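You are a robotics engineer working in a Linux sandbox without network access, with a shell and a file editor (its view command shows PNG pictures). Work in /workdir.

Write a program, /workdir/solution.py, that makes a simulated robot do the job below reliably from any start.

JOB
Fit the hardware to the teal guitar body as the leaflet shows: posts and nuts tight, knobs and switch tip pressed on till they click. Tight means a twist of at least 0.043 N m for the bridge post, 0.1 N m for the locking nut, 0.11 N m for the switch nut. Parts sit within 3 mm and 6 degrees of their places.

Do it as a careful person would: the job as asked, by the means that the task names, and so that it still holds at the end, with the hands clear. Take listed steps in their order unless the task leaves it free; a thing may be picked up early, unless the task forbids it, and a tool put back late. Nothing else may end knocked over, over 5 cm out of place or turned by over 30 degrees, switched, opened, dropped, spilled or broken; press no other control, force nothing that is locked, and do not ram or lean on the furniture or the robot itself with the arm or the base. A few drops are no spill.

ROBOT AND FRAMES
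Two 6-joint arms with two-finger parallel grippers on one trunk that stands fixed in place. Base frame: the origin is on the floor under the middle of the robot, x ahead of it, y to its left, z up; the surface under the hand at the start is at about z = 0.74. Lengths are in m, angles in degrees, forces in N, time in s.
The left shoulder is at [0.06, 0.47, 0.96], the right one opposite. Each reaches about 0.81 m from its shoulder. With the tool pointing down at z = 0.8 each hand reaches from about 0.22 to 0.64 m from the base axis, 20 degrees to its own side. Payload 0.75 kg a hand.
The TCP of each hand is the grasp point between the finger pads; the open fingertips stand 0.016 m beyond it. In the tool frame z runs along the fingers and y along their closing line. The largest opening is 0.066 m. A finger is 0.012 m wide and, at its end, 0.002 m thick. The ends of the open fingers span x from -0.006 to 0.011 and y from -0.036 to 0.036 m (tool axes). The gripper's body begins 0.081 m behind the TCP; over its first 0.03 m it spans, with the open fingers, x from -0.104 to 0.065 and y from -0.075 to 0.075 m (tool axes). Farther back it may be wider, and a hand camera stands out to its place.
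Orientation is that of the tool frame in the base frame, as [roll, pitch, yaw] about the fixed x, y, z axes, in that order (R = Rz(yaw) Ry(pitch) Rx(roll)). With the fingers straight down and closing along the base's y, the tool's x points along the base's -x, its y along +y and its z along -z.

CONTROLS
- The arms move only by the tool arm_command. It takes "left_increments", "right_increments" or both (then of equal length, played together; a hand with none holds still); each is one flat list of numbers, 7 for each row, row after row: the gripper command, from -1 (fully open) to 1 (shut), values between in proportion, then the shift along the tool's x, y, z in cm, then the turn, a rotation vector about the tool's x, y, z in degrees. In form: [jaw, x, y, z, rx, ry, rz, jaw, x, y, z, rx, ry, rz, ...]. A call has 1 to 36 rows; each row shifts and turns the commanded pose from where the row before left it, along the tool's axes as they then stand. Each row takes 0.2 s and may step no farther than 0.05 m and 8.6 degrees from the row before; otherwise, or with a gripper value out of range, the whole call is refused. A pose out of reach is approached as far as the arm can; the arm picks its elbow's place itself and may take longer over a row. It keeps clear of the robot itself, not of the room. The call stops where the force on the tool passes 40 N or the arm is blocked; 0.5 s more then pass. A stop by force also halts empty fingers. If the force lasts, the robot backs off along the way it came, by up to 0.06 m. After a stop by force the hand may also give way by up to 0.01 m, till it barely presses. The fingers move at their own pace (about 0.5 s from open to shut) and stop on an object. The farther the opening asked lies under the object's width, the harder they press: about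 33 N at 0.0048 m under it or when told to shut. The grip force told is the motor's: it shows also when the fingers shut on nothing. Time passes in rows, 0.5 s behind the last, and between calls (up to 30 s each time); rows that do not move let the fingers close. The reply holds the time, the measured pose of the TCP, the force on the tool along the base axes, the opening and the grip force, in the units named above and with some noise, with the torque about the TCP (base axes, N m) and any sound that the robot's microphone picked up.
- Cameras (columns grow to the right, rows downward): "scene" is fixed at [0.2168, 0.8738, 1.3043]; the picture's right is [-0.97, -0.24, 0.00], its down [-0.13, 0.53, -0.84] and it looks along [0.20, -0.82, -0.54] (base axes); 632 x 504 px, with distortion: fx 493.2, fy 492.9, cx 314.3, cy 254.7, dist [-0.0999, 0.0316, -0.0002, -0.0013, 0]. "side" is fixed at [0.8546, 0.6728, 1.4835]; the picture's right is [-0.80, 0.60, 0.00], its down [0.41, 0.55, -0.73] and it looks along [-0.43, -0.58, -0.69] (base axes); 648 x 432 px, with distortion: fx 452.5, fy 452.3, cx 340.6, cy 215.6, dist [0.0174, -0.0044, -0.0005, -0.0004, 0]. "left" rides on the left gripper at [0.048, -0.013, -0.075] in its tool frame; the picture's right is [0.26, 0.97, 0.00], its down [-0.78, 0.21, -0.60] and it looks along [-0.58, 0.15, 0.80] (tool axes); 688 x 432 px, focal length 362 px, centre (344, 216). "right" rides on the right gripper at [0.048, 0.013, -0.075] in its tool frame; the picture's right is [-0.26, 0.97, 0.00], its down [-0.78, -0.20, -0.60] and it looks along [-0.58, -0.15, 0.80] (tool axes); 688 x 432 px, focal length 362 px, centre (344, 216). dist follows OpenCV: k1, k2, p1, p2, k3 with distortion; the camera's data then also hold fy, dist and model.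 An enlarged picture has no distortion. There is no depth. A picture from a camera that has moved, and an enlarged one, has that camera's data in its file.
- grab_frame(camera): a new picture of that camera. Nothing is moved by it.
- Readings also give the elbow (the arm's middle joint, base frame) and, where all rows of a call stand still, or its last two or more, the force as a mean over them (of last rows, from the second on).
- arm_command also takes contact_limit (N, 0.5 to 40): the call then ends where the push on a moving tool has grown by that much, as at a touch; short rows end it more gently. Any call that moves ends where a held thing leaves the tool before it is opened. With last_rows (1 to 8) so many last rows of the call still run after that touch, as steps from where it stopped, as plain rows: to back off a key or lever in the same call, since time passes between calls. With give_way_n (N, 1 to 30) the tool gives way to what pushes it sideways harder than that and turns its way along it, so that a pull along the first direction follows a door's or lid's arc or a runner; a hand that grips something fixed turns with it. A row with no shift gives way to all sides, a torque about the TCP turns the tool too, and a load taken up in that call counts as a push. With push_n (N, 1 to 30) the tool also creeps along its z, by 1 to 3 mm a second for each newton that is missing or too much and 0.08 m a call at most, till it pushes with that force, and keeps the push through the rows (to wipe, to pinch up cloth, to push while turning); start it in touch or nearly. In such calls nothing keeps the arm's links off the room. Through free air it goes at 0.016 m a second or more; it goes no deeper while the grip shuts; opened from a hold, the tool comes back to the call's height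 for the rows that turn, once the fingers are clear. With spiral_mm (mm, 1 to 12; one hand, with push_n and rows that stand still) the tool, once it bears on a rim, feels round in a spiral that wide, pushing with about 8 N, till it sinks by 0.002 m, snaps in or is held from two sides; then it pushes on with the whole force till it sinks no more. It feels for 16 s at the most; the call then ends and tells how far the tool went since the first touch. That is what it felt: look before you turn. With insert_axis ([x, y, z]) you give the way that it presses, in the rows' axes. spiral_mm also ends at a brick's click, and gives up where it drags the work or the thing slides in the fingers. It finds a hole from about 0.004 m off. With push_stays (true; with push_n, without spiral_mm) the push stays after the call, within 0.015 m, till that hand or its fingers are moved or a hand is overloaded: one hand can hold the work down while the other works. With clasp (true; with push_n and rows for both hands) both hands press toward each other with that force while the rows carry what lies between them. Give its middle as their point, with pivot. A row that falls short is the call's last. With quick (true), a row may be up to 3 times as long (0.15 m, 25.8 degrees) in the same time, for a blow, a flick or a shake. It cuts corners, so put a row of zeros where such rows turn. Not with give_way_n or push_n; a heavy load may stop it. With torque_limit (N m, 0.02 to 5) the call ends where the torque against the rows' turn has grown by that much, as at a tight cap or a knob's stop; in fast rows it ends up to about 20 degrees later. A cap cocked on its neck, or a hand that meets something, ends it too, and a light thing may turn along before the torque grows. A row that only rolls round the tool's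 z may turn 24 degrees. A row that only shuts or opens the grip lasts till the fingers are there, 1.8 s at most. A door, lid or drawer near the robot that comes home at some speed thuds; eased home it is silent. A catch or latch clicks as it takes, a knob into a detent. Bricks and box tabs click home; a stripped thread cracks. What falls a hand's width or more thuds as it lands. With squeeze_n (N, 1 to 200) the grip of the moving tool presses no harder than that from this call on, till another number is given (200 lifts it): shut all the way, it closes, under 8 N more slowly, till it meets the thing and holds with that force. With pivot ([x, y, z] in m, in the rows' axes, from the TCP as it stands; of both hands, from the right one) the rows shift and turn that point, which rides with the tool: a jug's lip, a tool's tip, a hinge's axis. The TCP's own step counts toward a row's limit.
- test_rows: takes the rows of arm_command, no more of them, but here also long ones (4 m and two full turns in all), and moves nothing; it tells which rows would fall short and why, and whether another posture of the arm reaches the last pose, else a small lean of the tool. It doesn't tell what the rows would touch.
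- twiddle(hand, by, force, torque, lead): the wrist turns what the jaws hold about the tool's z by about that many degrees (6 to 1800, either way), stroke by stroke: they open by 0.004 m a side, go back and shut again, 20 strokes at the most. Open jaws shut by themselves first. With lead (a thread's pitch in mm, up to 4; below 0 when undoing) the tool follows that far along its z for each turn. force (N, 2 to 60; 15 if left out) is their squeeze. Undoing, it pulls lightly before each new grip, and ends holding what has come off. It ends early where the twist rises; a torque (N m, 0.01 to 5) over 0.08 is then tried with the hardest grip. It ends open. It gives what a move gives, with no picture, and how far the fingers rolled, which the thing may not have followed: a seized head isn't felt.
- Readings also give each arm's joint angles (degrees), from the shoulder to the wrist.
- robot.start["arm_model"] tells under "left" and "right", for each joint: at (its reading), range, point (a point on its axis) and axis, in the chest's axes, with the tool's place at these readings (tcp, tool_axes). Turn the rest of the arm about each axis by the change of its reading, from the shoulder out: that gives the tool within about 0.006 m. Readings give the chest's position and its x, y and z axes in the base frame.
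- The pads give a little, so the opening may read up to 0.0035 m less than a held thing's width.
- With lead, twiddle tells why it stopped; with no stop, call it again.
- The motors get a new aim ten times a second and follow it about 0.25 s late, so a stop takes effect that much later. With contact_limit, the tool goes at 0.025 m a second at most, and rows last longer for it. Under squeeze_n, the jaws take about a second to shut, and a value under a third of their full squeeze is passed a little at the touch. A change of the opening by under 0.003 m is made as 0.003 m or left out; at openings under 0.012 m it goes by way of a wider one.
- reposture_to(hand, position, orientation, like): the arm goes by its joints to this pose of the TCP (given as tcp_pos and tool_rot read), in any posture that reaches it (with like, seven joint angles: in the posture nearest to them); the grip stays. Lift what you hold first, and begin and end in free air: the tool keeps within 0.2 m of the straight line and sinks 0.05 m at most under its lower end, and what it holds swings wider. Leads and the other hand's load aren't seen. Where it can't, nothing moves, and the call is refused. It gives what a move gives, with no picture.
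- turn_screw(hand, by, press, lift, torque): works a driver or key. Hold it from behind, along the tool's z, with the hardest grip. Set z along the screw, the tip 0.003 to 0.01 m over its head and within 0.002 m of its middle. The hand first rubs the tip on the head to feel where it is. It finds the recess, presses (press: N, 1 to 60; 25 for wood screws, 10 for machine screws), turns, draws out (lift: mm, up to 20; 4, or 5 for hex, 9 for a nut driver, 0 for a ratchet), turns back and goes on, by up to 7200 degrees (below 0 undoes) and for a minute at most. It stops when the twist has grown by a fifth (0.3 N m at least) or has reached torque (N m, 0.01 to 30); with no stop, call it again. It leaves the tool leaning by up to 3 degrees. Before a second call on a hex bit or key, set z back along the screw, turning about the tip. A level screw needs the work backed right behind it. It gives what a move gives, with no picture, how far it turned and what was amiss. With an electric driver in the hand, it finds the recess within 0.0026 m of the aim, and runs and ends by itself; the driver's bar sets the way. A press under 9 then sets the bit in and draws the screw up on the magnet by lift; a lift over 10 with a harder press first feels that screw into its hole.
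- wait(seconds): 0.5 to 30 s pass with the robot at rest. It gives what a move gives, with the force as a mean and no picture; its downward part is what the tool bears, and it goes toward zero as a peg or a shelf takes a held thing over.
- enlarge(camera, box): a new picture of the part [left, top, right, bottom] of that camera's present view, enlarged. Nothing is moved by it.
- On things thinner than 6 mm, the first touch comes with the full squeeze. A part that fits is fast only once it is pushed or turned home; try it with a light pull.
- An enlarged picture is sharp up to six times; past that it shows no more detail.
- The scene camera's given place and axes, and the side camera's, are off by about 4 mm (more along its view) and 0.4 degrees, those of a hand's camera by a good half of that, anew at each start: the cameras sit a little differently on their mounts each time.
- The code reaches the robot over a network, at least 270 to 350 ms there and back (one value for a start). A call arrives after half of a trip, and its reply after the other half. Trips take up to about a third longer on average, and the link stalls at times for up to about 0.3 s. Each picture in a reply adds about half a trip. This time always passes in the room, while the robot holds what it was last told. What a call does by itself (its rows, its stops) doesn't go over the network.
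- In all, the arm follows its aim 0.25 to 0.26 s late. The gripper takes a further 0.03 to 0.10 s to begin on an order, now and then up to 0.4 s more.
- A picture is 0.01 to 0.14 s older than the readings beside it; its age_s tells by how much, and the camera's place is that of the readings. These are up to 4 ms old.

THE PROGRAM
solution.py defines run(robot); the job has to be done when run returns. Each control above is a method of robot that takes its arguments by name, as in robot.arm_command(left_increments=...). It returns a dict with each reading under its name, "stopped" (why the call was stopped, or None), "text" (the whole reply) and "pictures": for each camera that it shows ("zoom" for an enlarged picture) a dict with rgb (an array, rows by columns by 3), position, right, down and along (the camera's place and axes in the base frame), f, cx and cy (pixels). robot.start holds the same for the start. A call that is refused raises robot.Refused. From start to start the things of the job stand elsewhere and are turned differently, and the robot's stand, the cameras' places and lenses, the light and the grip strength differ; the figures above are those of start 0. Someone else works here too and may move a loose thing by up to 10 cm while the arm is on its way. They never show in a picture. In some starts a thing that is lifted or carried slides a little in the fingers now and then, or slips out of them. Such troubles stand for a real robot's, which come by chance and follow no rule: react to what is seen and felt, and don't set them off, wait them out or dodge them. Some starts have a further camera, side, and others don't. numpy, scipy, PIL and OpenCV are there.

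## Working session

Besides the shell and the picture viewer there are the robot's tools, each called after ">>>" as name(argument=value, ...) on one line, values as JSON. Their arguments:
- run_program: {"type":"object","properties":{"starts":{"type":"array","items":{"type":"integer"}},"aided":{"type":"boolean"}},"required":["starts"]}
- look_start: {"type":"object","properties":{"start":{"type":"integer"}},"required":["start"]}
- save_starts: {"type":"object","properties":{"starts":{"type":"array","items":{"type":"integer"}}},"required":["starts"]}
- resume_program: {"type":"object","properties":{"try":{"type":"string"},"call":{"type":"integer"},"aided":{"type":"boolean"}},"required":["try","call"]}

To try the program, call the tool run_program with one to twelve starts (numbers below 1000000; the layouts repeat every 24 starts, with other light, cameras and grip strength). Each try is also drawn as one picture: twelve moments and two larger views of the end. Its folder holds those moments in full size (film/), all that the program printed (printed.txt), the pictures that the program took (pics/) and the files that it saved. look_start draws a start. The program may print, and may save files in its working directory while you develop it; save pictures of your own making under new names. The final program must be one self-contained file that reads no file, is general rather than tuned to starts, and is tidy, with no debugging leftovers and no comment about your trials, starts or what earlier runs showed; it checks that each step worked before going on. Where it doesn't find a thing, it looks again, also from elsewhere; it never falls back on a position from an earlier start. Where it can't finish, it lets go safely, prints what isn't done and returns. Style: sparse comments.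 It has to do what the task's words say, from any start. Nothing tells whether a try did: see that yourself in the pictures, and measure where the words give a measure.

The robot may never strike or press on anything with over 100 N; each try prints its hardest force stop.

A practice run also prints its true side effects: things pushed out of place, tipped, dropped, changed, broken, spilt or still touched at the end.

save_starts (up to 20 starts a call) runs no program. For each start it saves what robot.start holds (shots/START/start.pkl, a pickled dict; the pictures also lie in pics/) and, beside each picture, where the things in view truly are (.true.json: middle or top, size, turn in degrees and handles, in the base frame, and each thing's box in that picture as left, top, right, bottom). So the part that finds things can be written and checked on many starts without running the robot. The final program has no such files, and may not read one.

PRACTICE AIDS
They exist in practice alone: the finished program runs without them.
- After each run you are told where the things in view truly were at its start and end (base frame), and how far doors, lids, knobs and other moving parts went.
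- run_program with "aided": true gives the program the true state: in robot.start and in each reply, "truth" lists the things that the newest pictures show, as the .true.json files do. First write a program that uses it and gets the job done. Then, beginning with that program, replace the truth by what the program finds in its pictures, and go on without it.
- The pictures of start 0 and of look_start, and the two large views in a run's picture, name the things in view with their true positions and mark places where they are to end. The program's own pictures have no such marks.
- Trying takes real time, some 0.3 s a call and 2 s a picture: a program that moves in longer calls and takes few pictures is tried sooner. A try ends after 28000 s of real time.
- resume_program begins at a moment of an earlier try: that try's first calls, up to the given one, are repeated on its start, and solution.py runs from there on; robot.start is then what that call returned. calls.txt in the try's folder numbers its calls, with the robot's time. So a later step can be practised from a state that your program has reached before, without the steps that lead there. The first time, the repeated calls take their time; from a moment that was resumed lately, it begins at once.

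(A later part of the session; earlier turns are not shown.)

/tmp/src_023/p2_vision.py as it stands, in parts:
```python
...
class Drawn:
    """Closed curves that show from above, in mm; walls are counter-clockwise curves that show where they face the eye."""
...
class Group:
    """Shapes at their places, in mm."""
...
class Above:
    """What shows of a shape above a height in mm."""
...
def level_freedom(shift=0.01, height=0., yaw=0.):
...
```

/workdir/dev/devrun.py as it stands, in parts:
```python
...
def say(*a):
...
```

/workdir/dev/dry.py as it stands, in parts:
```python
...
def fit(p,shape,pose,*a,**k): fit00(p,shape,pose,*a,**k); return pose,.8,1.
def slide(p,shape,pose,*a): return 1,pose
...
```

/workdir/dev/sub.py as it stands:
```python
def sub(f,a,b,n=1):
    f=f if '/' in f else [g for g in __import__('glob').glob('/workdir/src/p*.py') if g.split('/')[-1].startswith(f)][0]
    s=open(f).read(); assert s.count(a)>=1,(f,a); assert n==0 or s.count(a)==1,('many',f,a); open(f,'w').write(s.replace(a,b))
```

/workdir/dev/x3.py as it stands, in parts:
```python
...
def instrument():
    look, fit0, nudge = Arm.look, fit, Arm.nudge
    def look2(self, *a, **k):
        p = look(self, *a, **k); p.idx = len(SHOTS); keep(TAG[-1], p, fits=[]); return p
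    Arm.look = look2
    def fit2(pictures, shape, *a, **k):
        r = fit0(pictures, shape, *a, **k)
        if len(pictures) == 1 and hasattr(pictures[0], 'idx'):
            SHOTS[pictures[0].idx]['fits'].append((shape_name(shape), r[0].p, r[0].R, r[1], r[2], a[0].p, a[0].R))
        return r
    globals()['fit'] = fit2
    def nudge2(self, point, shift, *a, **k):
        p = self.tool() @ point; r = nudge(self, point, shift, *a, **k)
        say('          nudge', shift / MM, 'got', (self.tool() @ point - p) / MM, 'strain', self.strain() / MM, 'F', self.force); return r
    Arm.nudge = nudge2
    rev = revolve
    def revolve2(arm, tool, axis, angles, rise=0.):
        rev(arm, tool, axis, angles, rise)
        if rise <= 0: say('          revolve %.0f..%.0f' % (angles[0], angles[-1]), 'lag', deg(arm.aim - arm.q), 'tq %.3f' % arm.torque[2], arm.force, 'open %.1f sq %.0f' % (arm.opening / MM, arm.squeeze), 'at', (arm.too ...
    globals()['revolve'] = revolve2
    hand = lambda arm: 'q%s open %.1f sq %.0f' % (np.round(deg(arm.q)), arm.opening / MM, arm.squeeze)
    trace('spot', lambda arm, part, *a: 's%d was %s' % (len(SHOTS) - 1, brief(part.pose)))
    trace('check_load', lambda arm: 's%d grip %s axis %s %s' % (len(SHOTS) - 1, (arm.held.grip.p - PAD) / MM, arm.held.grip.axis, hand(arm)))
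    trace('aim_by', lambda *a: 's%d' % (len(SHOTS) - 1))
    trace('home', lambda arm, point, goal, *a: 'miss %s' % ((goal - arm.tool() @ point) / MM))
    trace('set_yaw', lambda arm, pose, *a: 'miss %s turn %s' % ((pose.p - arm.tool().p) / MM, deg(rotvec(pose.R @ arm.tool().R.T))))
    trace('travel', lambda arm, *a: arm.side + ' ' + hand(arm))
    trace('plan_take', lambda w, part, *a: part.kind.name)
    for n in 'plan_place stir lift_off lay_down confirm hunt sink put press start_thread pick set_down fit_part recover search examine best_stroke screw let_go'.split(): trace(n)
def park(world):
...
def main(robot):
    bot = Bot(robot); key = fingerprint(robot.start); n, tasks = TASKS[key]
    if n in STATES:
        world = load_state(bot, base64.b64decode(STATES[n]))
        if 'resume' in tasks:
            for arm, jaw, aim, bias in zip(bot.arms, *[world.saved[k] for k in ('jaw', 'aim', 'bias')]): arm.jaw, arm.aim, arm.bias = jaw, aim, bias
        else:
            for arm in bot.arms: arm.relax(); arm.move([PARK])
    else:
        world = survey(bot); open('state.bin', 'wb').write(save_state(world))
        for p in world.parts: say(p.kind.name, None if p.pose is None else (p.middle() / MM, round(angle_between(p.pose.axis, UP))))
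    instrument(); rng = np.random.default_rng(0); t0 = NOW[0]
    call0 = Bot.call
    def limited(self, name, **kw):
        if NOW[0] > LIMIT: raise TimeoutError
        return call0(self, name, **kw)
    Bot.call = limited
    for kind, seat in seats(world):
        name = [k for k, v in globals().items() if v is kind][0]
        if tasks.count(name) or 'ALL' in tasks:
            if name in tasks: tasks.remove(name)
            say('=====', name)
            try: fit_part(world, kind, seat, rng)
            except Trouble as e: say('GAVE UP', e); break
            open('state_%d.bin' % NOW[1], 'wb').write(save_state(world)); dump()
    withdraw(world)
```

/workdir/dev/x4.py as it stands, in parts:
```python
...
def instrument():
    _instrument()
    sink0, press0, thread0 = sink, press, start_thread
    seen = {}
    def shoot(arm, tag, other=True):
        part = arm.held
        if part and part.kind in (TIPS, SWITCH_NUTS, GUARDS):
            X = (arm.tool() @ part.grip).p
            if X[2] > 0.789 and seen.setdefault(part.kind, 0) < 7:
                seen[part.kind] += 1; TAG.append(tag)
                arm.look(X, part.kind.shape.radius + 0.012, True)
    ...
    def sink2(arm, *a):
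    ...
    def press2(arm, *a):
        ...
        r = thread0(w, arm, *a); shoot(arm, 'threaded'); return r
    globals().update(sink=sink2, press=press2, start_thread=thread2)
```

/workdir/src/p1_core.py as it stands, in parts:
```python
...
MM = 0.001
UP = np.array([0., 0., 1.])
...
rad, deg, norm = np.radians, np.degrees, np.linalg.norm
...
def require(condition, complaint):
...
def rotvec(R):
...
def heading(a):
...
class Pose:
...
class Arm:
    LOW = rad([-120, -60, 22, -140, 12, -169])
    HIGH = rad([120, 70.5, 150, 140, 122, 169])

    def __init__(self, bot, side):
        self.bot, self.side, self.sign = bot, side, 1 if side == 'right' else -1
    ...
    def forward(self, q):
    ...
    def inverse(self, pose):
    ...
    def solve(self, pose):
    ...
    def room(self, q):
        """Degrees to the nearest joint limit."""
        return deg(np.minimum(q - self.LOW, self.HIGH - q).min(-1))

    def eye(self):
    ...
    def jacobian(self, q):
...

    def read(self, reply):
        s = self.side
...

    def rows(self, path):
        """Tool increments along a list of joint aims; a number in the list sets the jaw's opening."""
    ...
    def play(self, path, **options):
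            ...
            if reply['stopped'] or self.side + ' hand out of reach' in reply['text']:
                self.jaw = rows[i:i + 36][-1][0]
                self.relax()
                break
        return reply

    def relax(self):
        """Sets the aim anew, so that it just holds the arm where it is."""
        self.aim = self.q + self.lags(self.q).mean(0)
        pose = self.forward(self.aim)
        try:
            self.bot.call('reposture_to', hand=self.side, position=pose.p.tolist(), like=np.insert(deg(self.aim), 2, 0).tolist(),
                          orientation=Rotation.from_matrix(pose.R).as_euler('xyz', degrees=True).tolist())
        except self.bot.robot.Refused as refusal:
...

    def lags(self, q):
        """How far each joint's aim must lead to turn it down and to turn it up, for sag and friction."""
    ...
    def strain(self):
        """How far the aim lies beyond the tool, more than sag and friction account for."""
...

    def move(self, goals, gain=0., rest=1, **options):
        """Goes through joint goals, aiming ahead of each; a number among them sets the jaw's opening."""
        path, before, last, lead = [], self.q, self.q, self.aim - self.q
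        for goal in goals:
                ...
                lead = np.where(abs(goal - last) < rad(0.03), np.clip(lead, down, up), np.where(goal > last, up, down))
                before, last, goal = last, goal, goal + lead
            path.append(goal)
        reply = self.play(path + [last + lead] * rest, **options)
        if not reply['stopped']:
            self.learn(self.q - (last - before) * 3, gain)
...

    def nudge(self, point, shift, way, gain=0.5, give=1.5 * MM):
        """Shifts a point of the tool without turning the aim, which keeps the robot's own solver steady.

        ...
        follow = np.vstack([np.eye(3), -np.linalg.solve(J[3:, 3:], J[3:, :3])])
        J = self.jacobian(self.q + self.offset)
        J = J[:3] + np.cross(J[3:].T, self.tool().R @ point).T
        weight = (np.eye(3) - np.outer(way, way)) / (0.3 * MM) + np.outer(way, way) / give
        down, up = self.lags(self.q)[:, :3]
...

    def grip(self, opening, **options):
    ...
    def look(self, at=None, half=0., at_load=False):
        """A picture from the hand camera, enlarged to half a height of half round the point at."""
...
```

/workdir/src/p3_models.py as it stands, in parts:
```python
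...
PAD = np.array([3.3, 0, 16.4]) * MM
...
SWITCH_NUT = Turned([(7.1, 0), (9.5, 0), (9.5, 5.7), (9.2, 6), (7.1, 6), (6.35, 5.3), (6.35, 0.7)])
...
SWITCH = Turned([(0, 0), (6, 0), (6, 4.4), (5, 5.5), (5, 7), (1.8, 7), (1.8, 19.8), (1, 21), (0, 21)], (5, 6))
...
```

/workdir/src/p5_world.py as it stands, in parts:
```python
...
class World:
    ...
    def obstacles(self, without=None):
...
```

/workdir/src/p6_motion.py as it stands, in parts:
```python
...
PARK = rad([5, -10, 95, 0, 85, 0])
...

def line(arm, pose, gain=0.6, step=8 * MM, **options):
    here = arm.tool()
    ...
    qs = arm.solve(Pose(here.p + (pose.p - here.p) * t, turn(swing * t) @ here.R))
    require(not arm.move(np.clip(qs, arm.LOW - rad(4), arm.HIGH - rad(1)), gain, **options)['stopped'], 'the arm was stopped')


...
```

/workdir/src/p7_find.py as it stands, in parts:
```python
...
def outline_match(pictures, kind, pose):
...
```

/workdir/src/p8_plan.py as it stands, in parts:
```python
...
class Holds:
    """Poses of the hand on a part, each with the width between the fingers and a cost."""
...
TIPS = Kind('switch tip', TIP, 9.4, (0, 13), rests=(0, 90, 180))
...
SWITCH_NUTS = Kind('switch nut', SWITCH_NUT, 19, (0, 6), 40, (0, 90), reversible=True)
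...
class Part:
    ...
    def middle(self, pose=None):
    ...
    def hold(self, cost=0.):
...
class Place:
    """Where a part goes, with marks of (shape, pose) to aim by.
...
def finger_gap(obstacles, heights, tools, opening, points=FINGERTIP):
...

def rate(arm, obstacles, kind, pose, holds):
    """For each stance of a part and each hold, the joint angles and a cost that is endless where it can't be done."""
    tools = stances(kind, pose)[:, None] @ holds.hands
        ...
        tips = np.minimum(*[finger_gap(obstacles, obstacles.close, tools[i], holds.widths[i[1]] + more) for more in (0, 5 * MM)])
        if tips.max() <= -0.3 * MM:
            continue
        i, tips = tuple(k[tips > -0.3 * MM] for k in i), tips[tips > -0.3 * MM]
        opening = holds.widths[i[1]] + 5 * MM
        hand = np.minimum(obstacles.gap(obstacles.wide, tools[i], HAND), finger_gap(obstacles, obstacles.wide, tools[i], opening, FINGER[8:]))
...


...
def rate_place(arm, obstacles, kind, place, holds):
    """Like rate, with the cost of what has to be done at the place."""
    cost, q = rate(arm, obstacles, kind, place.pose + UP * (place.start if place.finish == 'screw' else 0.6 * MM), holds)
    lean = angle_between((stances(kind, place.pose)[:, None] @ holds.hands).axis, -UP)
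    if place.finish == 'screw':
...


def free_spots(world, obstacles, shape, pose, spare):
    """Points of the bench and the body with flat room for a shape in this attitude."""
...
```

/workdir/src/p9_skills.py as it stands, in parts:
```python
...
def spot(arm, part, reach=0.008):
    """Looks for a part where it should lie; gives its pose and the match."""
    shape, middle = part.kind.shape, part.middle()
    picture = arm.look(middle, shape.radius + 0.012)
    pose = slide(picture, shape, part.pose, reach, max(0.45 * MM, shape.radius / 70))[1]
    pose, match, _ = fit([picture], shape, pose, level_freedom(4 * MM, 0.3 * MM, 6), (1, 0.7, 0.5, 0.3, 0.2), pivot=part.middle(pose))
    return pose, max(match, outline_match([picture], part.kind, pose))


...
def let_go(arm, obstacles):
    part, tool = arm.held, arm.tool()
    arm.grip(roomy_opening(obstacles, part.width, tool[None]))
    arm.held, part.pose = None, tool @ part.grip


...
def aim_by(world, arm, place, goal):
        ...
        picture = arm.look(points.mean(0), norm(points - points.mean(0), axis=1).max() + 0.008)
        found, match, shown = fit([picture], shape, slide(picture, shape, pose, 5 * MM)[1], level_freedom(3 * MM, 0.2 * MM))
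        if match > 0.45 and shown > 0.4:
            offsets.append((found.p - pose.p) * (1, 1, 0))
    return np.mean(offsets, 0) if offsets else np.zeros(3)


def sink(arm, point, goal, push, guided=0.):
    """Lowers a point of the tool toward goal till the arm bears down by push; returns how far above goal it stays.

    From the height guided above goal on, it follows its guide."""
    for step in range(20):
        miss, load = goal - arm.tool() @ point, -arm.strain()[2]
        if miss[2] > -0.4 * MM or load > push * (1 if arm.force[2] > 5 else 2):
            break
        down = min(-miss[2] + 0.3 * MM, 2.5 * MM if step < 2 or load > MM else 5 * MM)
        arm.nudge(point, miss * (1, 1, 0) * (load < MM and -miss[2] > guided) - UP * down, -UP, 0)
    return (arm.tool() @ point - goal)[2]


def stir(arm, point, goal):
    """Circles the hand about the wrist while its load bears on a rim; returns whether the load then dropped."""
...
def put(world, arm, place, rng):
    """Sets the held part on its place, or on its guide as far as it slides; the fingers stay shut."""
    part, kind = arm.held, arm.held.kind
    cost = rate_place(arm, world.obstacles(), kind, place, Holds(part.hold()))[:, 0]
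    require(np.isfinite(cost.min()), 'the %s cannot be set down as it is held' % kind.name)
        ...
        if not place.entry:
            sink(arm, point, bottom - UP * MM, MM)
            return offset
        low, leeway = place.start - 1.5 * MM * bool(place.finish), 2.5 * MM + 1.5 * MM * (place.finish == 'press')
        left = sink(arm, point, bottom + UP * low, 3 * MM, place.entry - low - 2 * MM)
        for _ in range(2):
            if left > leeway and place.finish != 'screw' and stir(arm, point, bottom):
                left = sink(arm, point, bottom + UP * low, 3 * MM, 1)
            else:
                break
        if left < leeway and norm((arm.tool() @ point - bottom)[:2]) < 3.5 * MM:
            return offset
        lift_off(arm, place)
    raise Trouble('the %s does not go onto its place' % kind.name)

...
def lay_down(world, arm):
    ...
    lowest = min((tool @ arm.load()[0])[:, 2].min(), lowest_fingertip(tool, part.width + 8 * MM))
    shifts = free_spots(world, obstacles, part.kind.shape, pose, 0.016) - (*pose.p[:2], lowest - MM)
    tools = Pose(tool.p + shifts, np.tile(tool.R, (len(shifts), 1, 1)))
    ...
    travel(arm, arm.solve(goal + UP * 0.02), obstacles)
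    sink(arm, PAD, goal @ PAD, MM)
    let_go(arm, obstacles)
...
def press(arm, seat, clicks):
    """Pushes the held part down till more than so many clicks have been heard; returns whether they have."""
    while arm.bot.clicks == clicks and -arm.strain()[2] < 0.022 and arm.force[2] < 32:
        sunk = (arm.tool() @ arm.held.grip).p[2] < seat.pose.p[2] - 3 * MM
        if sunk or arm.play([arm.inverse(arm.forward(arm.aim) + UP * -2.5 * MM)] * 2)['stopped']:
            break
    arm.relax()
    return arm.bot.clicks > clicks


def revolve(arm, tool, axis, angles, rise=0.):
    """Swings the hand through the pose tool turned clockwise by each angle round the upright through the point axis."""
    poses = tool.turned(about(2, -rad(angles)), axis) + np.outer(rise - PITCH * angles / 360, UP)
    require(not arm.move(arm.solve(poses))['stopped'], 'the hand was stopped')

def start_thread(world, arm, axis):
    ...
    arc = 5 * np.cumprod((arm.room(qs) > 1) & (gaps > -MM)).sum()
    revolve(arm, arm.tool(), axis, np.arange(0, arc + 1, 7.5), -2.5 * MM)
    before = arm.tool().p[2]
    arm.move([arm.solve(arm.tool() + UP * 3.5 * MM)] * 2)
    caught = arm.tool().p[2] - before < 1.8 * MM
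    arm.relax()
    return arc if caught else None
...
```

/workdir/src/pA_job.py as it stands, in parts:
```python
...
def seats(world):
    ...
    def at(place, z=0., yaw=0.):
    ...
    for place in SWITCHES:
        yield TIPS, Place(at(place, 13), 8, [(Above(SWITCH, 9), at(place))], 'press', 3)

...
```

```bash
cd /workdir; python - <<'E'
import sys; sys.path.insert(0,'dev')
from sub import sub
sub('p1',"""    HIGH = rad([120, 70.5, 150, 140, 122, 169])
""","""    HIGH = rad([120, 70.5, 150, 140, 122, 169])
    STIFFNESS = np.array([245, 245, 245, 120, 140, 10])
""")
sub('p1',"""        \"\"\"Degrees to the nearest joint limit.\"\"\"
        return deg(np.minimum(q - self.LOW, self.HIGH - q).min(-1))
""","""        \"\"\"Degrees to the nearest joint limit, or about so many to where the wrist would meet the trunk.\"\"\"
        reach = self.links[0] * np.sin(q[..., 1:2] + self.crank) + self.links[1] * np.sin(q[..., 1:2] + q[..., 2:3])
        wrist = self.shoulder + reach * heading(deg(self.sign * q[..., 0]))
        return np.minimum(deg(np.minimum(q - self.LOW, self.HIGH - q).min(-1)), 500 * (norm(wrist[..., :2], axis=-1) - 0.18))
""")
sub('p1',"""    def read(self, reply):""","""    def leverage(self, q, point):
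        \"\"\"How each joint moves a point of the tool.\"\"\"
        J = self.jacobian(q + self.offset)
        return J[:3] + np.cross(J[3:].T, self.tool(q).R @ point).T

    def read(self, reply):""")
sub('p1',"""        J = self.jacobian(self.q + self.offset)
        J = J[:3] + np.cross(J[3:].T, self.tool().R @ point).T
        weight =""","""        J = self.leverage(self.q, point)
        weight =""")
sub('p1',"""    def move(self, goals, gain=0., rest=1, **options):
        \"\"\"Goes through joint goals, aiming ahead of each; a number among them sets the jaw's opening.\"\"\"
""","""    def move(self, goals, gain=0., rest=1, push=0.):
        \"\"\"Goes through joint goals, aiming ahead of each and pushing straight down by push; a number among them sets the jaw's opening.\"\"\"
""")
sub('p1',"""                before, last, goal = last, goal, goal + lead
            path.append(goal)
        reply = self.play(path + [last + lead] * rest, **options)
""","""                before, last, goal = last, goal, goal + lead - (push and push * self.leverage(goal, PAD)[2] / self.STIFFNESS)
            path.append(goal)
        reply = self.play(path + path[-1:] * rest)
""")
sub('p1',"""                self.jaw = rows[i:i + 36][-1][0]
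                self.relax()
""","""                self.jaw = rows[i:i + 36][-1][0]
                self.reset()
""")
sub('p1',"""    def relax(self):
        \"\"\"Sets the aim anew, so that it just holds the arm where it is.\"\"\"
        self.aim =""","""    def relax(self):
        \"\"\"Takes the aim back, so that it just holds the arm where it is.\"\"\"
        self.play([self.q + self.lags(self.q).mean(0)])

    def reset(self):
        \"\"\"Like relax, when it is not known where the robot aims.\"\"\"
        self.aim =""")
sub('p6',"def line(arm, pose, gain=0.6, step=8 * MM, **options):","def line(arm, pose, gain=0.6, step=8 * MM):")
sub('p6',"gain, **options)['stopped']","gain)['stopped']")
sub('p7',"""        arm.relax()
        arm.move([PARK])""","""        arm.reset()
        arm.move([PARK])""")
sub('pA',"""            arm.relax()
            if arm.held and""","""            arm.reset()
            if arm.held and""")
sub('dev/x3.py',"arm.relax(); arm.move([PARK])","arm.reset(); arm.move([PARK])")

# spot / aim_by
sub('p9',"""    shape, middle = part.kind.shape, part.middle()
    picture = arm.look(middle, shape.radius + 0.012)
    pose = slide(picture, shape, part.pose, reach, max(0.45 * MM, shape.radius / 70))[1]
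    pose, match, _ = fit([picture], shape, pose, level_freedom(4 * MM, 0.3 * MM, 6), (1, 0.7, 0.5, 0.3, 0.2), pivot=part.middle(pose))
    return pose, max(match, outline_match([picture], part.kind, pose))
""","""    shape, found = part.kind.shape, []
    picture = arm.look(part.middle(), shape.radius + 0.012)
    for model in [shape] + ([] if part.kind.round else [Drawn(shape.curves[0])]):
        for pose in (part.pose, slide(picture, model, part.pose, reach, max(0.45 * MM, shape.radius / 70))[1]):
            pose, match, _ = fit([picture], model, pose, level_freedom(4 * MM, 0.3 * MM, 6), (1, 0.7, 0.5, 0.3, 0.2), pivot=part.middle(pose))
            found.append((pose, match - 0.15 * (model is not shape) - 10 * norm(pose.p - part.pose.p)))
    return max(found, key=lambda f: f[1])
""")
sub('p9',"""        found, match, shown = fit([picture], shape, slide(picture, shape, pose, 5 * MM)[1], level_freedom(3 * MM, 0.2 * MM))
        if match > 0.45 and shown > 0.4:
            offsets.append((found.p - pose.p) * (1, 1, 0))
""","""        fits = [fit([picture], shape, start, level_freedom(3 * MM, 0.2 * MM)) for start in (pose, slide(picture, shape, pose, 3 * MM)[1])]
        found, match, shown = max(fits, key=lambda f: f[1] - 30 * norm(f[0].p - pose.p))
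        if match > 0.45 and shown > 0.4 and norm(found.p - pose.p) < 3.5 * MM:
            offsets.append((found.p - pose.p) * (1, 1, 0))
""")
sub('p9',"""def sink(arm, point, goal, push, guided=0.):
    \"\"\"Lowers a point of the tool toward goal till the arm bears down by push; returns how far above goal it stays.

    From the height guided above goal on, it follows its guide.\"\"\"
    for step in range(20):
        miss, load = goal - arm.tool() @ point, -arm.strain()[2]
        if miss[2] > -0.4 * MM or load > push * (1 if arm.force[2] > 5 else 2):
            break
        down = min(-miss[2] + 0.3 * MM, 2.5 * MM if step < 2 or load > MM else 5 * MM)
        arm.nudge(point, miss * (1, 1, 0) * (load < MM and -miss[2] > guided) - UP * down, -UP, 0)
    return (arm.tool() @ point - goal)[2]
""","""def sink(arm, point, goal, guided=0.):
    \"\"\"Lowers a point of the tool toward goal till it meets something; from the height guided above goal on it follows its guide.\"\"\"
    for step in range(20):
        miss, load = goal - arm.tool() @ point, -arm.strain()[2]
        if miss[2] > -0.4 * MM or load > MM * (1 if arm.force[2] > 5 else 2):
            break
        down = min(-miss[2] + 0.3 * MM, 2.5 * MM if step < 2 or load > MM else 5 * MM)
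        arm.nudge(point, miss * (1, 1, 0) * (load < MM and -miss[2] > guided) - UP * down, -UP, 0)


def bear(arm, point, R, force):
    \"\"\"Pushes straight down with a point of the tool, giving way to the sides and keeping the tool's axes at R.\"\"\"
    pose = Pose(arm.tool() @ point - R @ point - UP * MM * np.sign(force), R)
    require(not arm.move([arm.solve(pose)], push=force)['stopped'], 'the hand was stopped')


def settle(arm, point, goal, R):
    \"\"\"Lets the load find its way down a guide under a light push; returns how far above goal it stays.\"\"\"
    miss, idle = arm.tool() @ point - goal, 0
    while miss[2] > 0.8 * MM and norm(miss[:2]) < 4 * MM and idle < 2:
        bear(arm, point, R, 2 + 2.5 * idle)
        before, miss = miss, arm.tool() @ point - goal
        idle = idle + 1 if before[2] - miss[2] < 0.6 * MM else 0
    return miss[2]
""")
sub('p9',"sink(arm, point, bottom - UP * MM, MM)","sink(arm, point, bottom - UP * MM)")
sub('p9',"sink(arm, PAD, goal @ PAD, MM)","sink(arm, PAD, goal @ PAD)")
sub('p9',"""        low, leeway = place.start - 1.5 * MM * bool(place.finish), 2.5 * MM + 1.5 * MM * (place.finish == 'press')
        left = sink(arm, point, bottom + UP * low, 3 * MM, place.entry - low - 2 * MM)
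        for _ in range(2):
            if left > leeway and place.finish != 'screw' and stir(arm, point, bottom):
                left = sink(arm, point, bottom + UP * low, 3 * MM, 1)
            else:
                break
        if left < leeway and norm((arm.tool() @ point - bottom)[:2]) < 3.5 * MM:
            return offset
""","""        fingers = -finger_gap(obstacles, obstacles.close, goal[None], part.width)[0]
        low = place.start - 1.5 * MM if place.finish else max(fingers, 0)
        sink(arm, point, bottom + UP * low, place.entry - low - 2 * MM)
        left = settle(arm, point, bottom + UP * low, goal.R)
        for _ in range(2):
            if left > 2.5 * MM and place.finish != 'screw' and stir(arm, point, bottom):
                left = settle(arm, point, bottom + UP * low, goal.R)
            else:
                break
        if left < 2.5 * MM and norm((arm.tool() @ point - bottom)[:2]) < 3.5 * MM:
            return offset
""")
sub('p9',"""    part, kind = arm.held, arm.held.kind
    cost = rate_place(arm, world.obstacles(), kind, place, Holds(part.hold()))[:, 0]""","""    part, kind, obstacles = arm.held, arm.held.kind, world.obstacles()
    cost = rate_place(arm, obstacles, kind, place, Holds(part.hold()))[:, 0]""")
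sub('p9',"""    part, tool = arm.held, arm.tool()
    arm.grip(roomy""","""    if norm(arm.strain()) > 2 * MM:
        arm.relax()
    part, tool = arm.held, arm.tool()
    arm.grip(roomy""")
sub('p9',"free_spots(world, obstacles, part.kind.shape, pose, 0.016)","free_spots(world, obstacles, part.kind.shape, Pose(R=pose.R), 0.016)")
sub('p9',"""    while arm.bot.clicks == clicks and -arm.strain()[2] < 0.022 and arm.force[2] < 32:
        sunk = (arm.tool() @ arm.held.grip).p[2] < seat.pose.p[2] - 3 * MM
        if sunk or arm.play([arm.inverse(arm.forward(arm.aim) + UP * -2.5 * MM)] * 2)['stopped']:
            break
    arm.relax()
""","""    point, R = arm.held.grip.p, arm.tool().R
    for force in np.arange(6, 27, 2.5):
        if arm.bot.clicks == clicks and (arm.tool() @ point)[2] > seat.pose.p[2] - 3 * MM:
            bear(arm, point, R, force)
    arm.relax()
""")
sub('p9',"""def revolve(arm, tool, axis, angles, rise=0.):""","""def revolve(arm, tool, axis, angles, rise=0., push=0.):""")
sub('p9',"arm.move(arm.solve(poses))['stopped']","arm.move(arm.solve(poses), push=push)['stopped']")
sub('p9',"""    revolve(arm, arm.tool(), axis, np.arange(0, arc + 1, 7.5), -2.5 * MM)
    before = arm.tool().p[2]
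    arm.move([arm.solve(arm.tool() + UP * 3.5 * MM)] * 2)
    caught = arm.tool().p[2] - before < 1.8 * MM
""","""    revolve(arm, arm.tool(), axis, np.arange(0, arc + 1, 7.5), -0.5 * MM, 3)
    before = arm.tool()
    bear(arm, PAD, before.R, -3)
    caught = arm.tool().p[2] - before.p[2] < 2.2 * MM
""")
# planner: a part may be let go a little above its place
sub('p8',"def rate(arm, obstacles, kind, pose, holds):\n    \"\"\"For each stance of a part and each hold, the joint angles and a cost that is endless where it can't be done.\"\"\"",
 "def rate(arm, obstacles, kind, pose, holds, drop=0.3 * MM):\n    \"\"\"For each stance of a part and each hold, a cost that is endless where it can't be done, and the joint angles.\n\n    The fingertips may keep the hand up by drop.\"\"\"")
sub('p8',"""        if tips.max() <= -0.3 * MM:
            continue
        i, tips = tuple(k[tips > -0.3 * MM] for k in i), tips[tips > -0.3 * MM]
""","""        if tips.max() <= -drop:
            continue
        i, tips = tuple(k[tips > -drop] for k in i), tips[tips > -drop]
""")
sub('p8',"""    cost, q = rate(arm, obstacles, kind, place.pose + UP * (place.start if place.finish == 'screw' else 0.6 * MM), holds)
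""","""    pose = place.pose + UP * (place.start if place.finish == 'screw' else 0.6 * MM)
    cost, q = rate(arm, obstacles, kind, pose, holds, 0.3 * MM if place.finish else 2 * MM)
""")
sub('pA',"yield TIPS, Place(at(place, 13), 8, [(Above(SWITCH, 9), at(place))], 'press', 3)","yield TIPS, Place(at(place, 13), 8, [(Group((SWITCH, (0, 0, 0)), *[(SWITCH_NUT, (0, 0, 1.8))] * any(p.fitted for p in world.parts if p.kind is SWITCH_NUTS)), at(place))], 'press', 5.8)")
s=open('dev/x3.py').read()
s=s.replace("def revolve2(arm, tool, axis, angles, rise=0.):\n        rev(arm, tool, axis, angles, rise)","def revolve2(arm, tool, axis, angles, rise=0., push=0.):\n        rev(arm, tool, axis, angles, rise, push)")
s=s.replace("    hand = lambda arm:","""    bear0 = bear
    def bear2(arm, point, R, force):
        p = arm.tool() @ point; bear0(arm, point, R, force)
        say('          bear %.1f' % force, 'got', (arm.tool() @ point - p) / MM, 'z %.1f' % ((arm.tool() @ point)[2] / MM), 'turn', deg(rotvec(arm.tool().R @ R.T)), 'F', arm.force, 'lead', deg(arm.aim - arm.q))
    globals()['bear'] = bear2
    hand = lambda arm:""").replace("'plan_place stir","'settle plan_place stir")
open('dev/x3.py','w').write(s)
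s=open('dev/x4.py').read()
s=s.replace("sink0, press0, thread0 = sink,","sink0, press0, thread0 = settle,").replace("update(sink=sink2","update(settle=sink2").replace("X[2] > 0.789","X[2] > 0.7895")
open('dev/x4.py','w').write(s)
E
grep -n "relax()\|reset()" src/*.py; grep -n "def shape_name" -A3 dev/x3.py
python dev/mk.py 700 dev/x3.py,dev/x4.py 7:WASHERS,SWITCH_NUTS,TIPS 16:TIPS,KNOBS,KNOBS 4:TIPS 9:TIPS 18:TIPS; export OMP_NUM_THREADS=1; python dev/dry.py 7; grep -v -e nudge -e revolve /tmp/dry7/out.txt | tail -n 32 | cut -c1-200
```

```text
src/p1_core.py:285:                self.reset()
src/p7_find.py:202:        arm.reset()
src/p9_skills.py:127:        arm.relax()
src/p9_skills.py:243:    arm.relax()
src/p9_skills.py:272:    arm.relax()
src/p9_skills.py:291:    arm.relax()
src/pA_job.py:111:            arm.reset()
4:def shape_name(s):
5-    if isinstance(s, Above): return (shape_name(s.shape), s.z / MM)
6-    return next((k for k, v in globals().items() if v is s), None)
7-TAG = ['']
2361 solution.py
[200 406s]     spot 0s (P[328.    0.  740.1] tilt 0.0 yaw 60.0, 0.8) s26 was P[328.    0.  740.1] tilt 0.0 yaw 60.0
[201 409s]    >> arm_command heard: snap
[201 409s]     set_yaw 2s  miss [ 0.01 -0.01  0.  ] turn [-0. -0.  0.]
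[203 412s]    >> arm_command heard: snap
[205 415s]    >> arm_command heard: snap
[205 415s]     home 6s  miss [ 0.12 -0.01 -0.14]
[206 416s]    >> arm_command heard: snap
[208 418s]     check_load 0s 0.8 s27 grip [1.67 0.   3.23] axis [-0.26 -0.   -0.97] q[61. 40. 83.  1. 39.  2.] open 9.4 sq 0
[208 418s]   pick 23s  
[208 418s]   plan_place 0s Place(P[ 560.6 -136.3  802.1] tilt 0.0 yaw -0.4) 
[209 422s]         travel 4s  right q[34. 47. 58. -1. 57.  7.] open 9.4 sq 0
[210 422s]       aim_by 4s [0. 0. 0.] s28
[211 422s]       check_load 0s 0.8 s29 grip [1.67 0.   3.23] axis [-0.26  0.   -0.97] q[34. 47. 58. -1. 57.  7.] open 9.4 sq 0
[212 425s]    >> arm_command heard: snap
[212 425s]       set_yaw 3s  miss [-0. -0. -0.] turn [-0.  0.  0.]
[214 428s]    >> arm_command heard: snap
[214 428s]       home 3s  miss [ 0.   -0.01 -0.09]
[215 429s]    >> arm_command heard: snap
[216 430s]    >> arm_command heard: snap
[217 432s]       sink 4s  
[217 432s]       settle 0s -0.0003747 
[221 441s]         shot sunk 31 part at [ 560.61 -136.24  806.03]
[221 441s]     put 23s [0. 0. 0.] 
[222 442s]    >> arm_command heard: snap
[222 442s]     press 1s True 
[226 452s]         shot pressed 33 part at [ 560.61 -136.24  806.03]
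[227 453s]     let_go 1s  
[228 456s]    >> arm_command heard: snap
[229 456s]     spot 0s (P[ 560.6 -136.3  802.1] tilt 0.0 yaw 30.0, 0.8) s34 was P[ 560.6 -136.3  802.1] tilt 0.0 yaw 30.0
[229 456s]   set_down 38s  
[229 456s] fit_part 95s  
[230 460s] travel 4s  right q[  5. -10.  95.   0.  85.  -0.] open 23.4 sq 0
```

>>> run_program(starts=[7,16,4,9,18], aided=true)

```text
start 7: the program ran to its end; ended at 270 s after 130 calls; force stops 0; side effects: none; picture: runs/025_start7/film.png
truly, at the start (base frame, m): covered pickup middle [0.359, -0.239, 0.753], turned -64.0 degrees; pickup ring middle [0.527, -0.258, 0.744], turned -78.0 degrees; brass spacer middle [0.362, 0.337, 0.754], turned -36.0 degrees; covered pickup middle [0.347, -0.334, 0.753], turned 87.0 degrees; pickup ring middle [0.552, -0.362, 0.744], turned -178.0 degrees; brass spacer middle [0.654, 0.324, 0.744], turned 127.0 degrees; bridge middle [0.395, -0.412, 0.746], turned 68.0 degrees; tailpiece middle [0.49, -0.413, 0.747], turned -168.0 degrees; switch washer middle [0.485, 0.314, 0.759], turned -90.0 degrees; finger guard middle [0.644, -0.365, 0.755], turned -73.0 degrees; bridge post middle [0.572, 0.382, 0.758], turned 141.0 degrees; locking nut middle [0.571, 0.445, 0.756], turned -114.0 degrees; bridge post middle [0.383, 0.381, 0.758], turned -132.0 degrees; locking nut middle [0.748, 0.252, 0.746], turned -85.0 degrees; control knob middle [0.689, 0.398, 0.747], turned 17.0 degrees; control knob middle [0.311, 0.324, 0.747], turned -94.0 degrees
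truly, at the end (base frame, m): covered pickup middle [0.359, -0.239, 0.753], turned -64.0 degrees; pickup ring middle [0.527, -0.258, 0.744], turned -78.0 degrees; brass spacer middle [0.362, 0.337, 0.754], turned -36.0 degrees; covered pickup middle [0.347, -0.334, 0.753], turned 87.0 degrees; pickup ring middle [0.552, -0.362, 0.744], turned -178.0 degrees; brass spacer middle [0.654, 0.324, 0.744], turned 127.0 degrees; bridge middle [0.395, -0.412, 0.746], turned 68.0 degrees; tailpiece middle [0.49, -0.413, 0.747], turned -168.0 degrees; switch washer middle [0.336, 0.004, 0.741], turned -59.0 degrees; finger guard middle [0.644, -0.365, 0.755], turned -73.0 degrees; bridge post middle [0.566, 0.375, 0.758], turned -134.0 degrees; locking nut middle [0.571, 0.445, 0.756], turned -114.0 degrees; bridge post middle [0.389, 0.372, 0.758], turned -56.0 degrees; locking nut middle [0.748, 0.252, 0.746], turned -85.0 degrees; control knob middle [0.689, 0.398, 0.747], turned 17.0 degrees; control knob middle [0.311, 0.324, 0.747], turned -94.0 degrees
there is no way to take the switch washer; trying again
there is no way to take the switch washer; trying again
there is no way to take the switch washer; trying again
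there is no way to take the switch washer; trying again
there is no way to take the switch washer; trying again
there is no way to take the switch washer; trying again
there is no way to take the switch washer; trying again
there is no way to take the switch washer; trying again
there is no way to take the switch washer; trying again
there is no way to take the switch washer; trying again
there is no way to take the switch washer; trying again
there is no way to take the switch washer; trying again

start 16: the program ran to its end; ended at 290 s after 169 calls; force stops 0; side effects: none; picture: runs/025_start16/film.png
truly, at the start (base frame, m): covered pickup middle [0.525, -0.399, 0.753], turned 22.0 degrees; pickup ring middle [0.493, -0.282, 0.744], turned 117.0 degrees; brass spacer middle [0.344, 0.393, 0.754], turned 101.0 degrees; covered pickup middle [0.403, -0.242, 0.753], turned -170.0 degrees; pickup ring middle [0.334, -0.276, 0.744], turned -174.0 degrees; brass spacer middle [0.382, 0.325, 0.754], turned 14.0 degrees; bridge middle [0.695, -0.33, 0.746], turned -160.0 degrees; tailpiece middle [0.351, -0.44, 0.747], turned -162.0 degrees; switch washer middle [0.485, 0.314, 0.759], turned -90.0 degrees; finger guard middle [0.61, -0.303, 0.755], turned -85.0 degrees; bridge post middle [0.614, 0.439, 0.758], turned -48.0 degrees; locking nut middle [0.325, 0.43, 0.746], turned -177.0 degrees; bridge post middle [0.674, 0.351, 0.748], turned -13.0 degrees; locking nut middle [0.325, 0.303, 0.746], turned -106.0 degrees; control knob middle [0.432, 0.394, 0.757], turned -13.0 degrees; control knob middle [0.588, 0.309, 0.757], turned -30.0 degrees
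truly, at the end (base frame, m): covered pickup middle [0.525, -0.399, 0.753], turned 22.0 degrees; pickup ring middle [0.493, -0.282, 0.744], turned 117.0 degrees; brass spacer middle [0.344, 0.393, 0.754], turned 101.0 degrees; covered pickup middle [0.403, -0.242, 0.753], turned -170.0 degrees; pickup ring middle [0.334, -0.276, 0.744], turned -174.0 degrees; brass spacer middle [0.382, 0.325, 0.754], turned 14.0 degrees; bridge middle [0.695, -0.33, 0.746], turned -160.0 degrees; tailpiece middle [0.351, -0.44, 0.747], turned -162.0 degrees; switch washer middle [0.485, 0.314, 0.759], turned -90.0 degrees; finger guard middle [0.61, -0.303, 0.755], turned -85.0 degrees; bridge post middle [0.608, 0.431, 0.758], turned -124.0 degrees; locking nut middle [0.325, 0.43, 0.746], turned -177.0 degrees; bridge post middle [0.674, 0.351, 0.748], turned -13.0 degrees; locking nut middle [0.325, 0.303, 0.746], turned -106.0 degrees; control knob middle [0.416, 0.202, 0.799], turned -33.0 degrees; control knob middle [0.38, 0.164, 0.799], turned -57.0 degrees
the switch tip is not where it was; trying again

start 4: the program ran to its end; ended at 162 s after 87 calls; force stops 0; side effects: none; picture: runs/025_start4/film.png
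truly, at the start (base frame, m): covered pickup middle [0.298, -0.294, 0.753], turned -83.0 degrees; pickup ring middle [0.328, -0.524, 0.744], turned -75.0 degrees; brass spacer middle [0.253, 0.182, 0.744], turned 52.0 degrees; covered pickup middle [0.417, -0.303, 0.753], turned -85.0 degrees; pickup ring middle [0.322, -0.392, 0.744], turned 153.0 degrees; brass spacer middle [0.264, 0.365, 0.744], turned -129.0 degrees; bridge middle [0.517, -0.491, 0.746], turned 122.0 degrees; tailpiece middle [0.421, -0.532, 0.747], turned -164.0 degrees; switch washer middle [0.435, 0.264, 0.759], turned -90.0 degrees; finger guard middle [0.55, -0.348, 0.755], turned -99.0 degrees; bridge post middle [0.356, 0.214, 0.748], turned 178.0 degrees; locking nut middle [0.499, 0.22, 0.746], turned 21.0 degrees; bridge post middle [0.566, 0.214, 0.748], turned 179.0 degrees; locking nut middle [0.512, 0.379, 0.756], turned 26.0 degrees; control knob middle [0.689, 0.341, 0.747], turned -45.0 degrees; control knob middle [0.339, 0.299, 0.757], turned 77.0 degrees
truly, at the end (base frame, m): covered pickup middle [0.298, -0.294, 0.753], turned -83.0 degrees; pickup ring middle [0.328, -0.524, 0.744], turned -75.0 degrees; brass spacer middle [0.253, 0.182, 0.744], turned 52.0 degrees; covered pickup middle [0.417, -0.303, 0.753], turned -85.0 degrees; pickup ring middle [0.322, -0.392, 0.744], turned 153.0 degrees; brass spacer middle [0.264, 0.365, 0.744], turned -129.0 degrees; bridge middle [0.517, -0.491, 0.746], turned 122.0 degrees; tailpiece middle [0.421, -0.532, 0.747], turned -164.0 degrees; switch washer middle [0.435, 0.264, 0.759], turned -90.0 degrees; finger guard middle [0.55, -0.348, 0.755], turned -99.0 degrees; bridge post middle [0.356, 0.214, 0.748], turned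 178.0 degrees; locking nut middle [0.499, 0.22, 0.746], turned 21.0 degrees; bridge post middle [0.566, 0.214, 0.748], turned 179.0 degrees; locking nut middle [0.512, 0.379, 0.756], turned 26.0 degrees; control knob middle [0.689, 0.341, 0.747], turned -45.0 degrees; control knob middle [0.339, 0.299, 0.757], turned 77.0 degrees

start 9: the program ran to its end; ended at 119 s after 63 calls; force stops 0; side effects: none; picture: runs/025_start9/film.png
truly, at the start (base frame, m): covered pickup middle [0.612, -0.172, 0.753], turned 96.0 degrees; pickup ring middle [0.439, -0.198, 0.744], turned -127.0 degrees; brass spacer middle [0.503, 0.518, 0.744], turned -112.0 degrees; covered pickup middle [0.452, -0.339, 0.753], turned 86.0 degrees; pickup ring middle [0.417, -0.421, 0.744], turned 63.0 degrees; brass spacer middle [0.669, 0.252, 0.744], turned -105.0 degrees; bridge middle [0.497, -0.279, 0.746], turned 97.0 degrees; tailpiece middle [0.735, -0.247, 0.747], turned 127.0 degrees; switch washer middle [0.485, 0.364, 0.759], turned -90.0 degrees; finger guard middle [0.618, -0.302, 0.755], turned -72.0 degrees; bridge post middle [0.491, 0.435, 0.758], turned -71.0 degrees; locking nut middle [0.307, 0.27, 0.746], turned -88.0 degrees; bridge post middle [0.688, 0.408, 0.748], turned -92.0 degrees; locking nut middle [0.575, 0.356, 0.756], turned 119.0 degrees; control knob middle [0.302, 0.46, 0.747], turned -150.0 degrees; control knob middle [0.359, 0.449, 0.757], turned 12.0 degrees
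truly, at the end (base frame, m): covered pickup middle [0.612, -0.172, 0.753], turned 96.0 degrees; pickup ring middle [0.439, -0.198, 0.744], turned -127.0 degrees; brass spacer middle [0.503, 0.518, 0.744], turned -112.0 degrees; covered pickup middle [0.452, -0.339, 0.753], turned 86.0 degrees; pickup ring middle [0.417, -0.421, 0.744], turned 63.0 degrees; brass spacer middle [0.669, 0.252, 0.744], turned -105.0 degrees; bridge middle [0.497, -0.279, 0.746], turned 97.0 degrees; tailpiece middle [0.735, -0.247, 0.747], turned 127.0 degrees; switch washer middle [0.485, 0.364, 0.759], turned -90.0 degrees; finger guard middle [0.618, -0.302, 0.755], turned -72.0 degrees; bridge post middle [0.487, 0.43, 0.758], turned -126.0 degrees; locking nut middle [0.307, 0.27, 0.746], turned -88.0 degrees; bridge post middle [0.688, 0.408, 0.748], turned -92.0 degrees; locking nut middle [0.575, 0.356, 0.756], turned 119.0 degrees; control knob middle [0.302, 0.46, 0.747], turned -150.0 degrees; control knob middle [0.359, 0.449, 0.757], turned 12.0 degrees

start 18: the program ran to its end; ended at 165 s after 88 calls; force stops 0; side effects: none; picture: runs/025_start18/film.png
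truly, at the start (base frame, m): covered pickup middle [0.429, -0.407, 0.753], turned -52.0 degrees; pickup ring middle [0.62, -0.554, 0.744], turned 64.0 degrees; brass spacer middle [0.348, 0.25, 0.754], turned 2.0 degrees; covered pickup middle [0.433, -0.512, 0.753], turned -34.0 degrees; pickup ring middle [0.545, -0.371, 0.744], turned -163.0 degrees; brass spacer middle [0.507, 0.354, 0.754], turned -22.0 degrees; bridge middle [0.336, -0.485, 0.746], turned -96.0 degrees; tailpiece middle [0.33, -0.564, 0.747], turned -176.0 degrees; switch washer middle [0.485, 0.214, 0.759], turned -90.0 degrees; finger guard middle [0.71, -0.403, 0.755], turned -84.0 degrees; bridge post middle [0.527, 0.276, 0.758], turned 3.0 degrees; locking nut middle [0.577, 0.249, 0.756], turned 66.0 degrees; bridge post middle [0.464, 0.391, 0.747], turned -140.0 degrees; locking nut middle [0.66, 0.187, 0.746], turned -62.0 degrees; control knob middle [0.341, 0.215, 0.757], turned -157.0 degrees; control knob middle [0.428, 0.288, 0.757], turned -57.0 degrees
truly, at the end (base frame, m): covered pickup middle [0.429, -0.407, 0.753], turned -52.0 degrees; pickup ring middle [0.62, -0.554, 0.744], turned 64.0 degrees; brass spacer middle [0.348, 0.25, 0.754], turned 2.0 degrees; covered pickup middle [0.433, -0.512, 0.753], turned -34.0 degrees; pickup ring middle [0.545, -0.371, 0.744], turned -163.0 degrees; brass spacer middle [0.507, 0.354, 0.754], turned -22.0 degrees; bridge middle [0.336, -0.485, 0.746], turned -96.0 degrees; tailpiece middle [0.33, -0.564, 0.747], turned -176.0 degrees; switch washer middle [0.485, 0.214, 0.759], turned -90.0 degrees; finger guard middle [0.71, -0.403, 0.755], turned -84.0 degrees; bridge post middle [0.527, 0.276, 0.758], turned -8.0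 degrees; locking nut middle [0.577, 0.249, 0.756], turned 66.0 degrees; bridge post middle [0.464, 0.391, 0.747], turned -140.0 degrees; locking nut middle [0.66, 0.187, 0.746], turned -62.0 degrees; control knob middle [0.341, 0.215, 0.757], turned -157.0 degrees; control knob middle [0.428, 0.288, 0.757], turned -57.0 degrees
```

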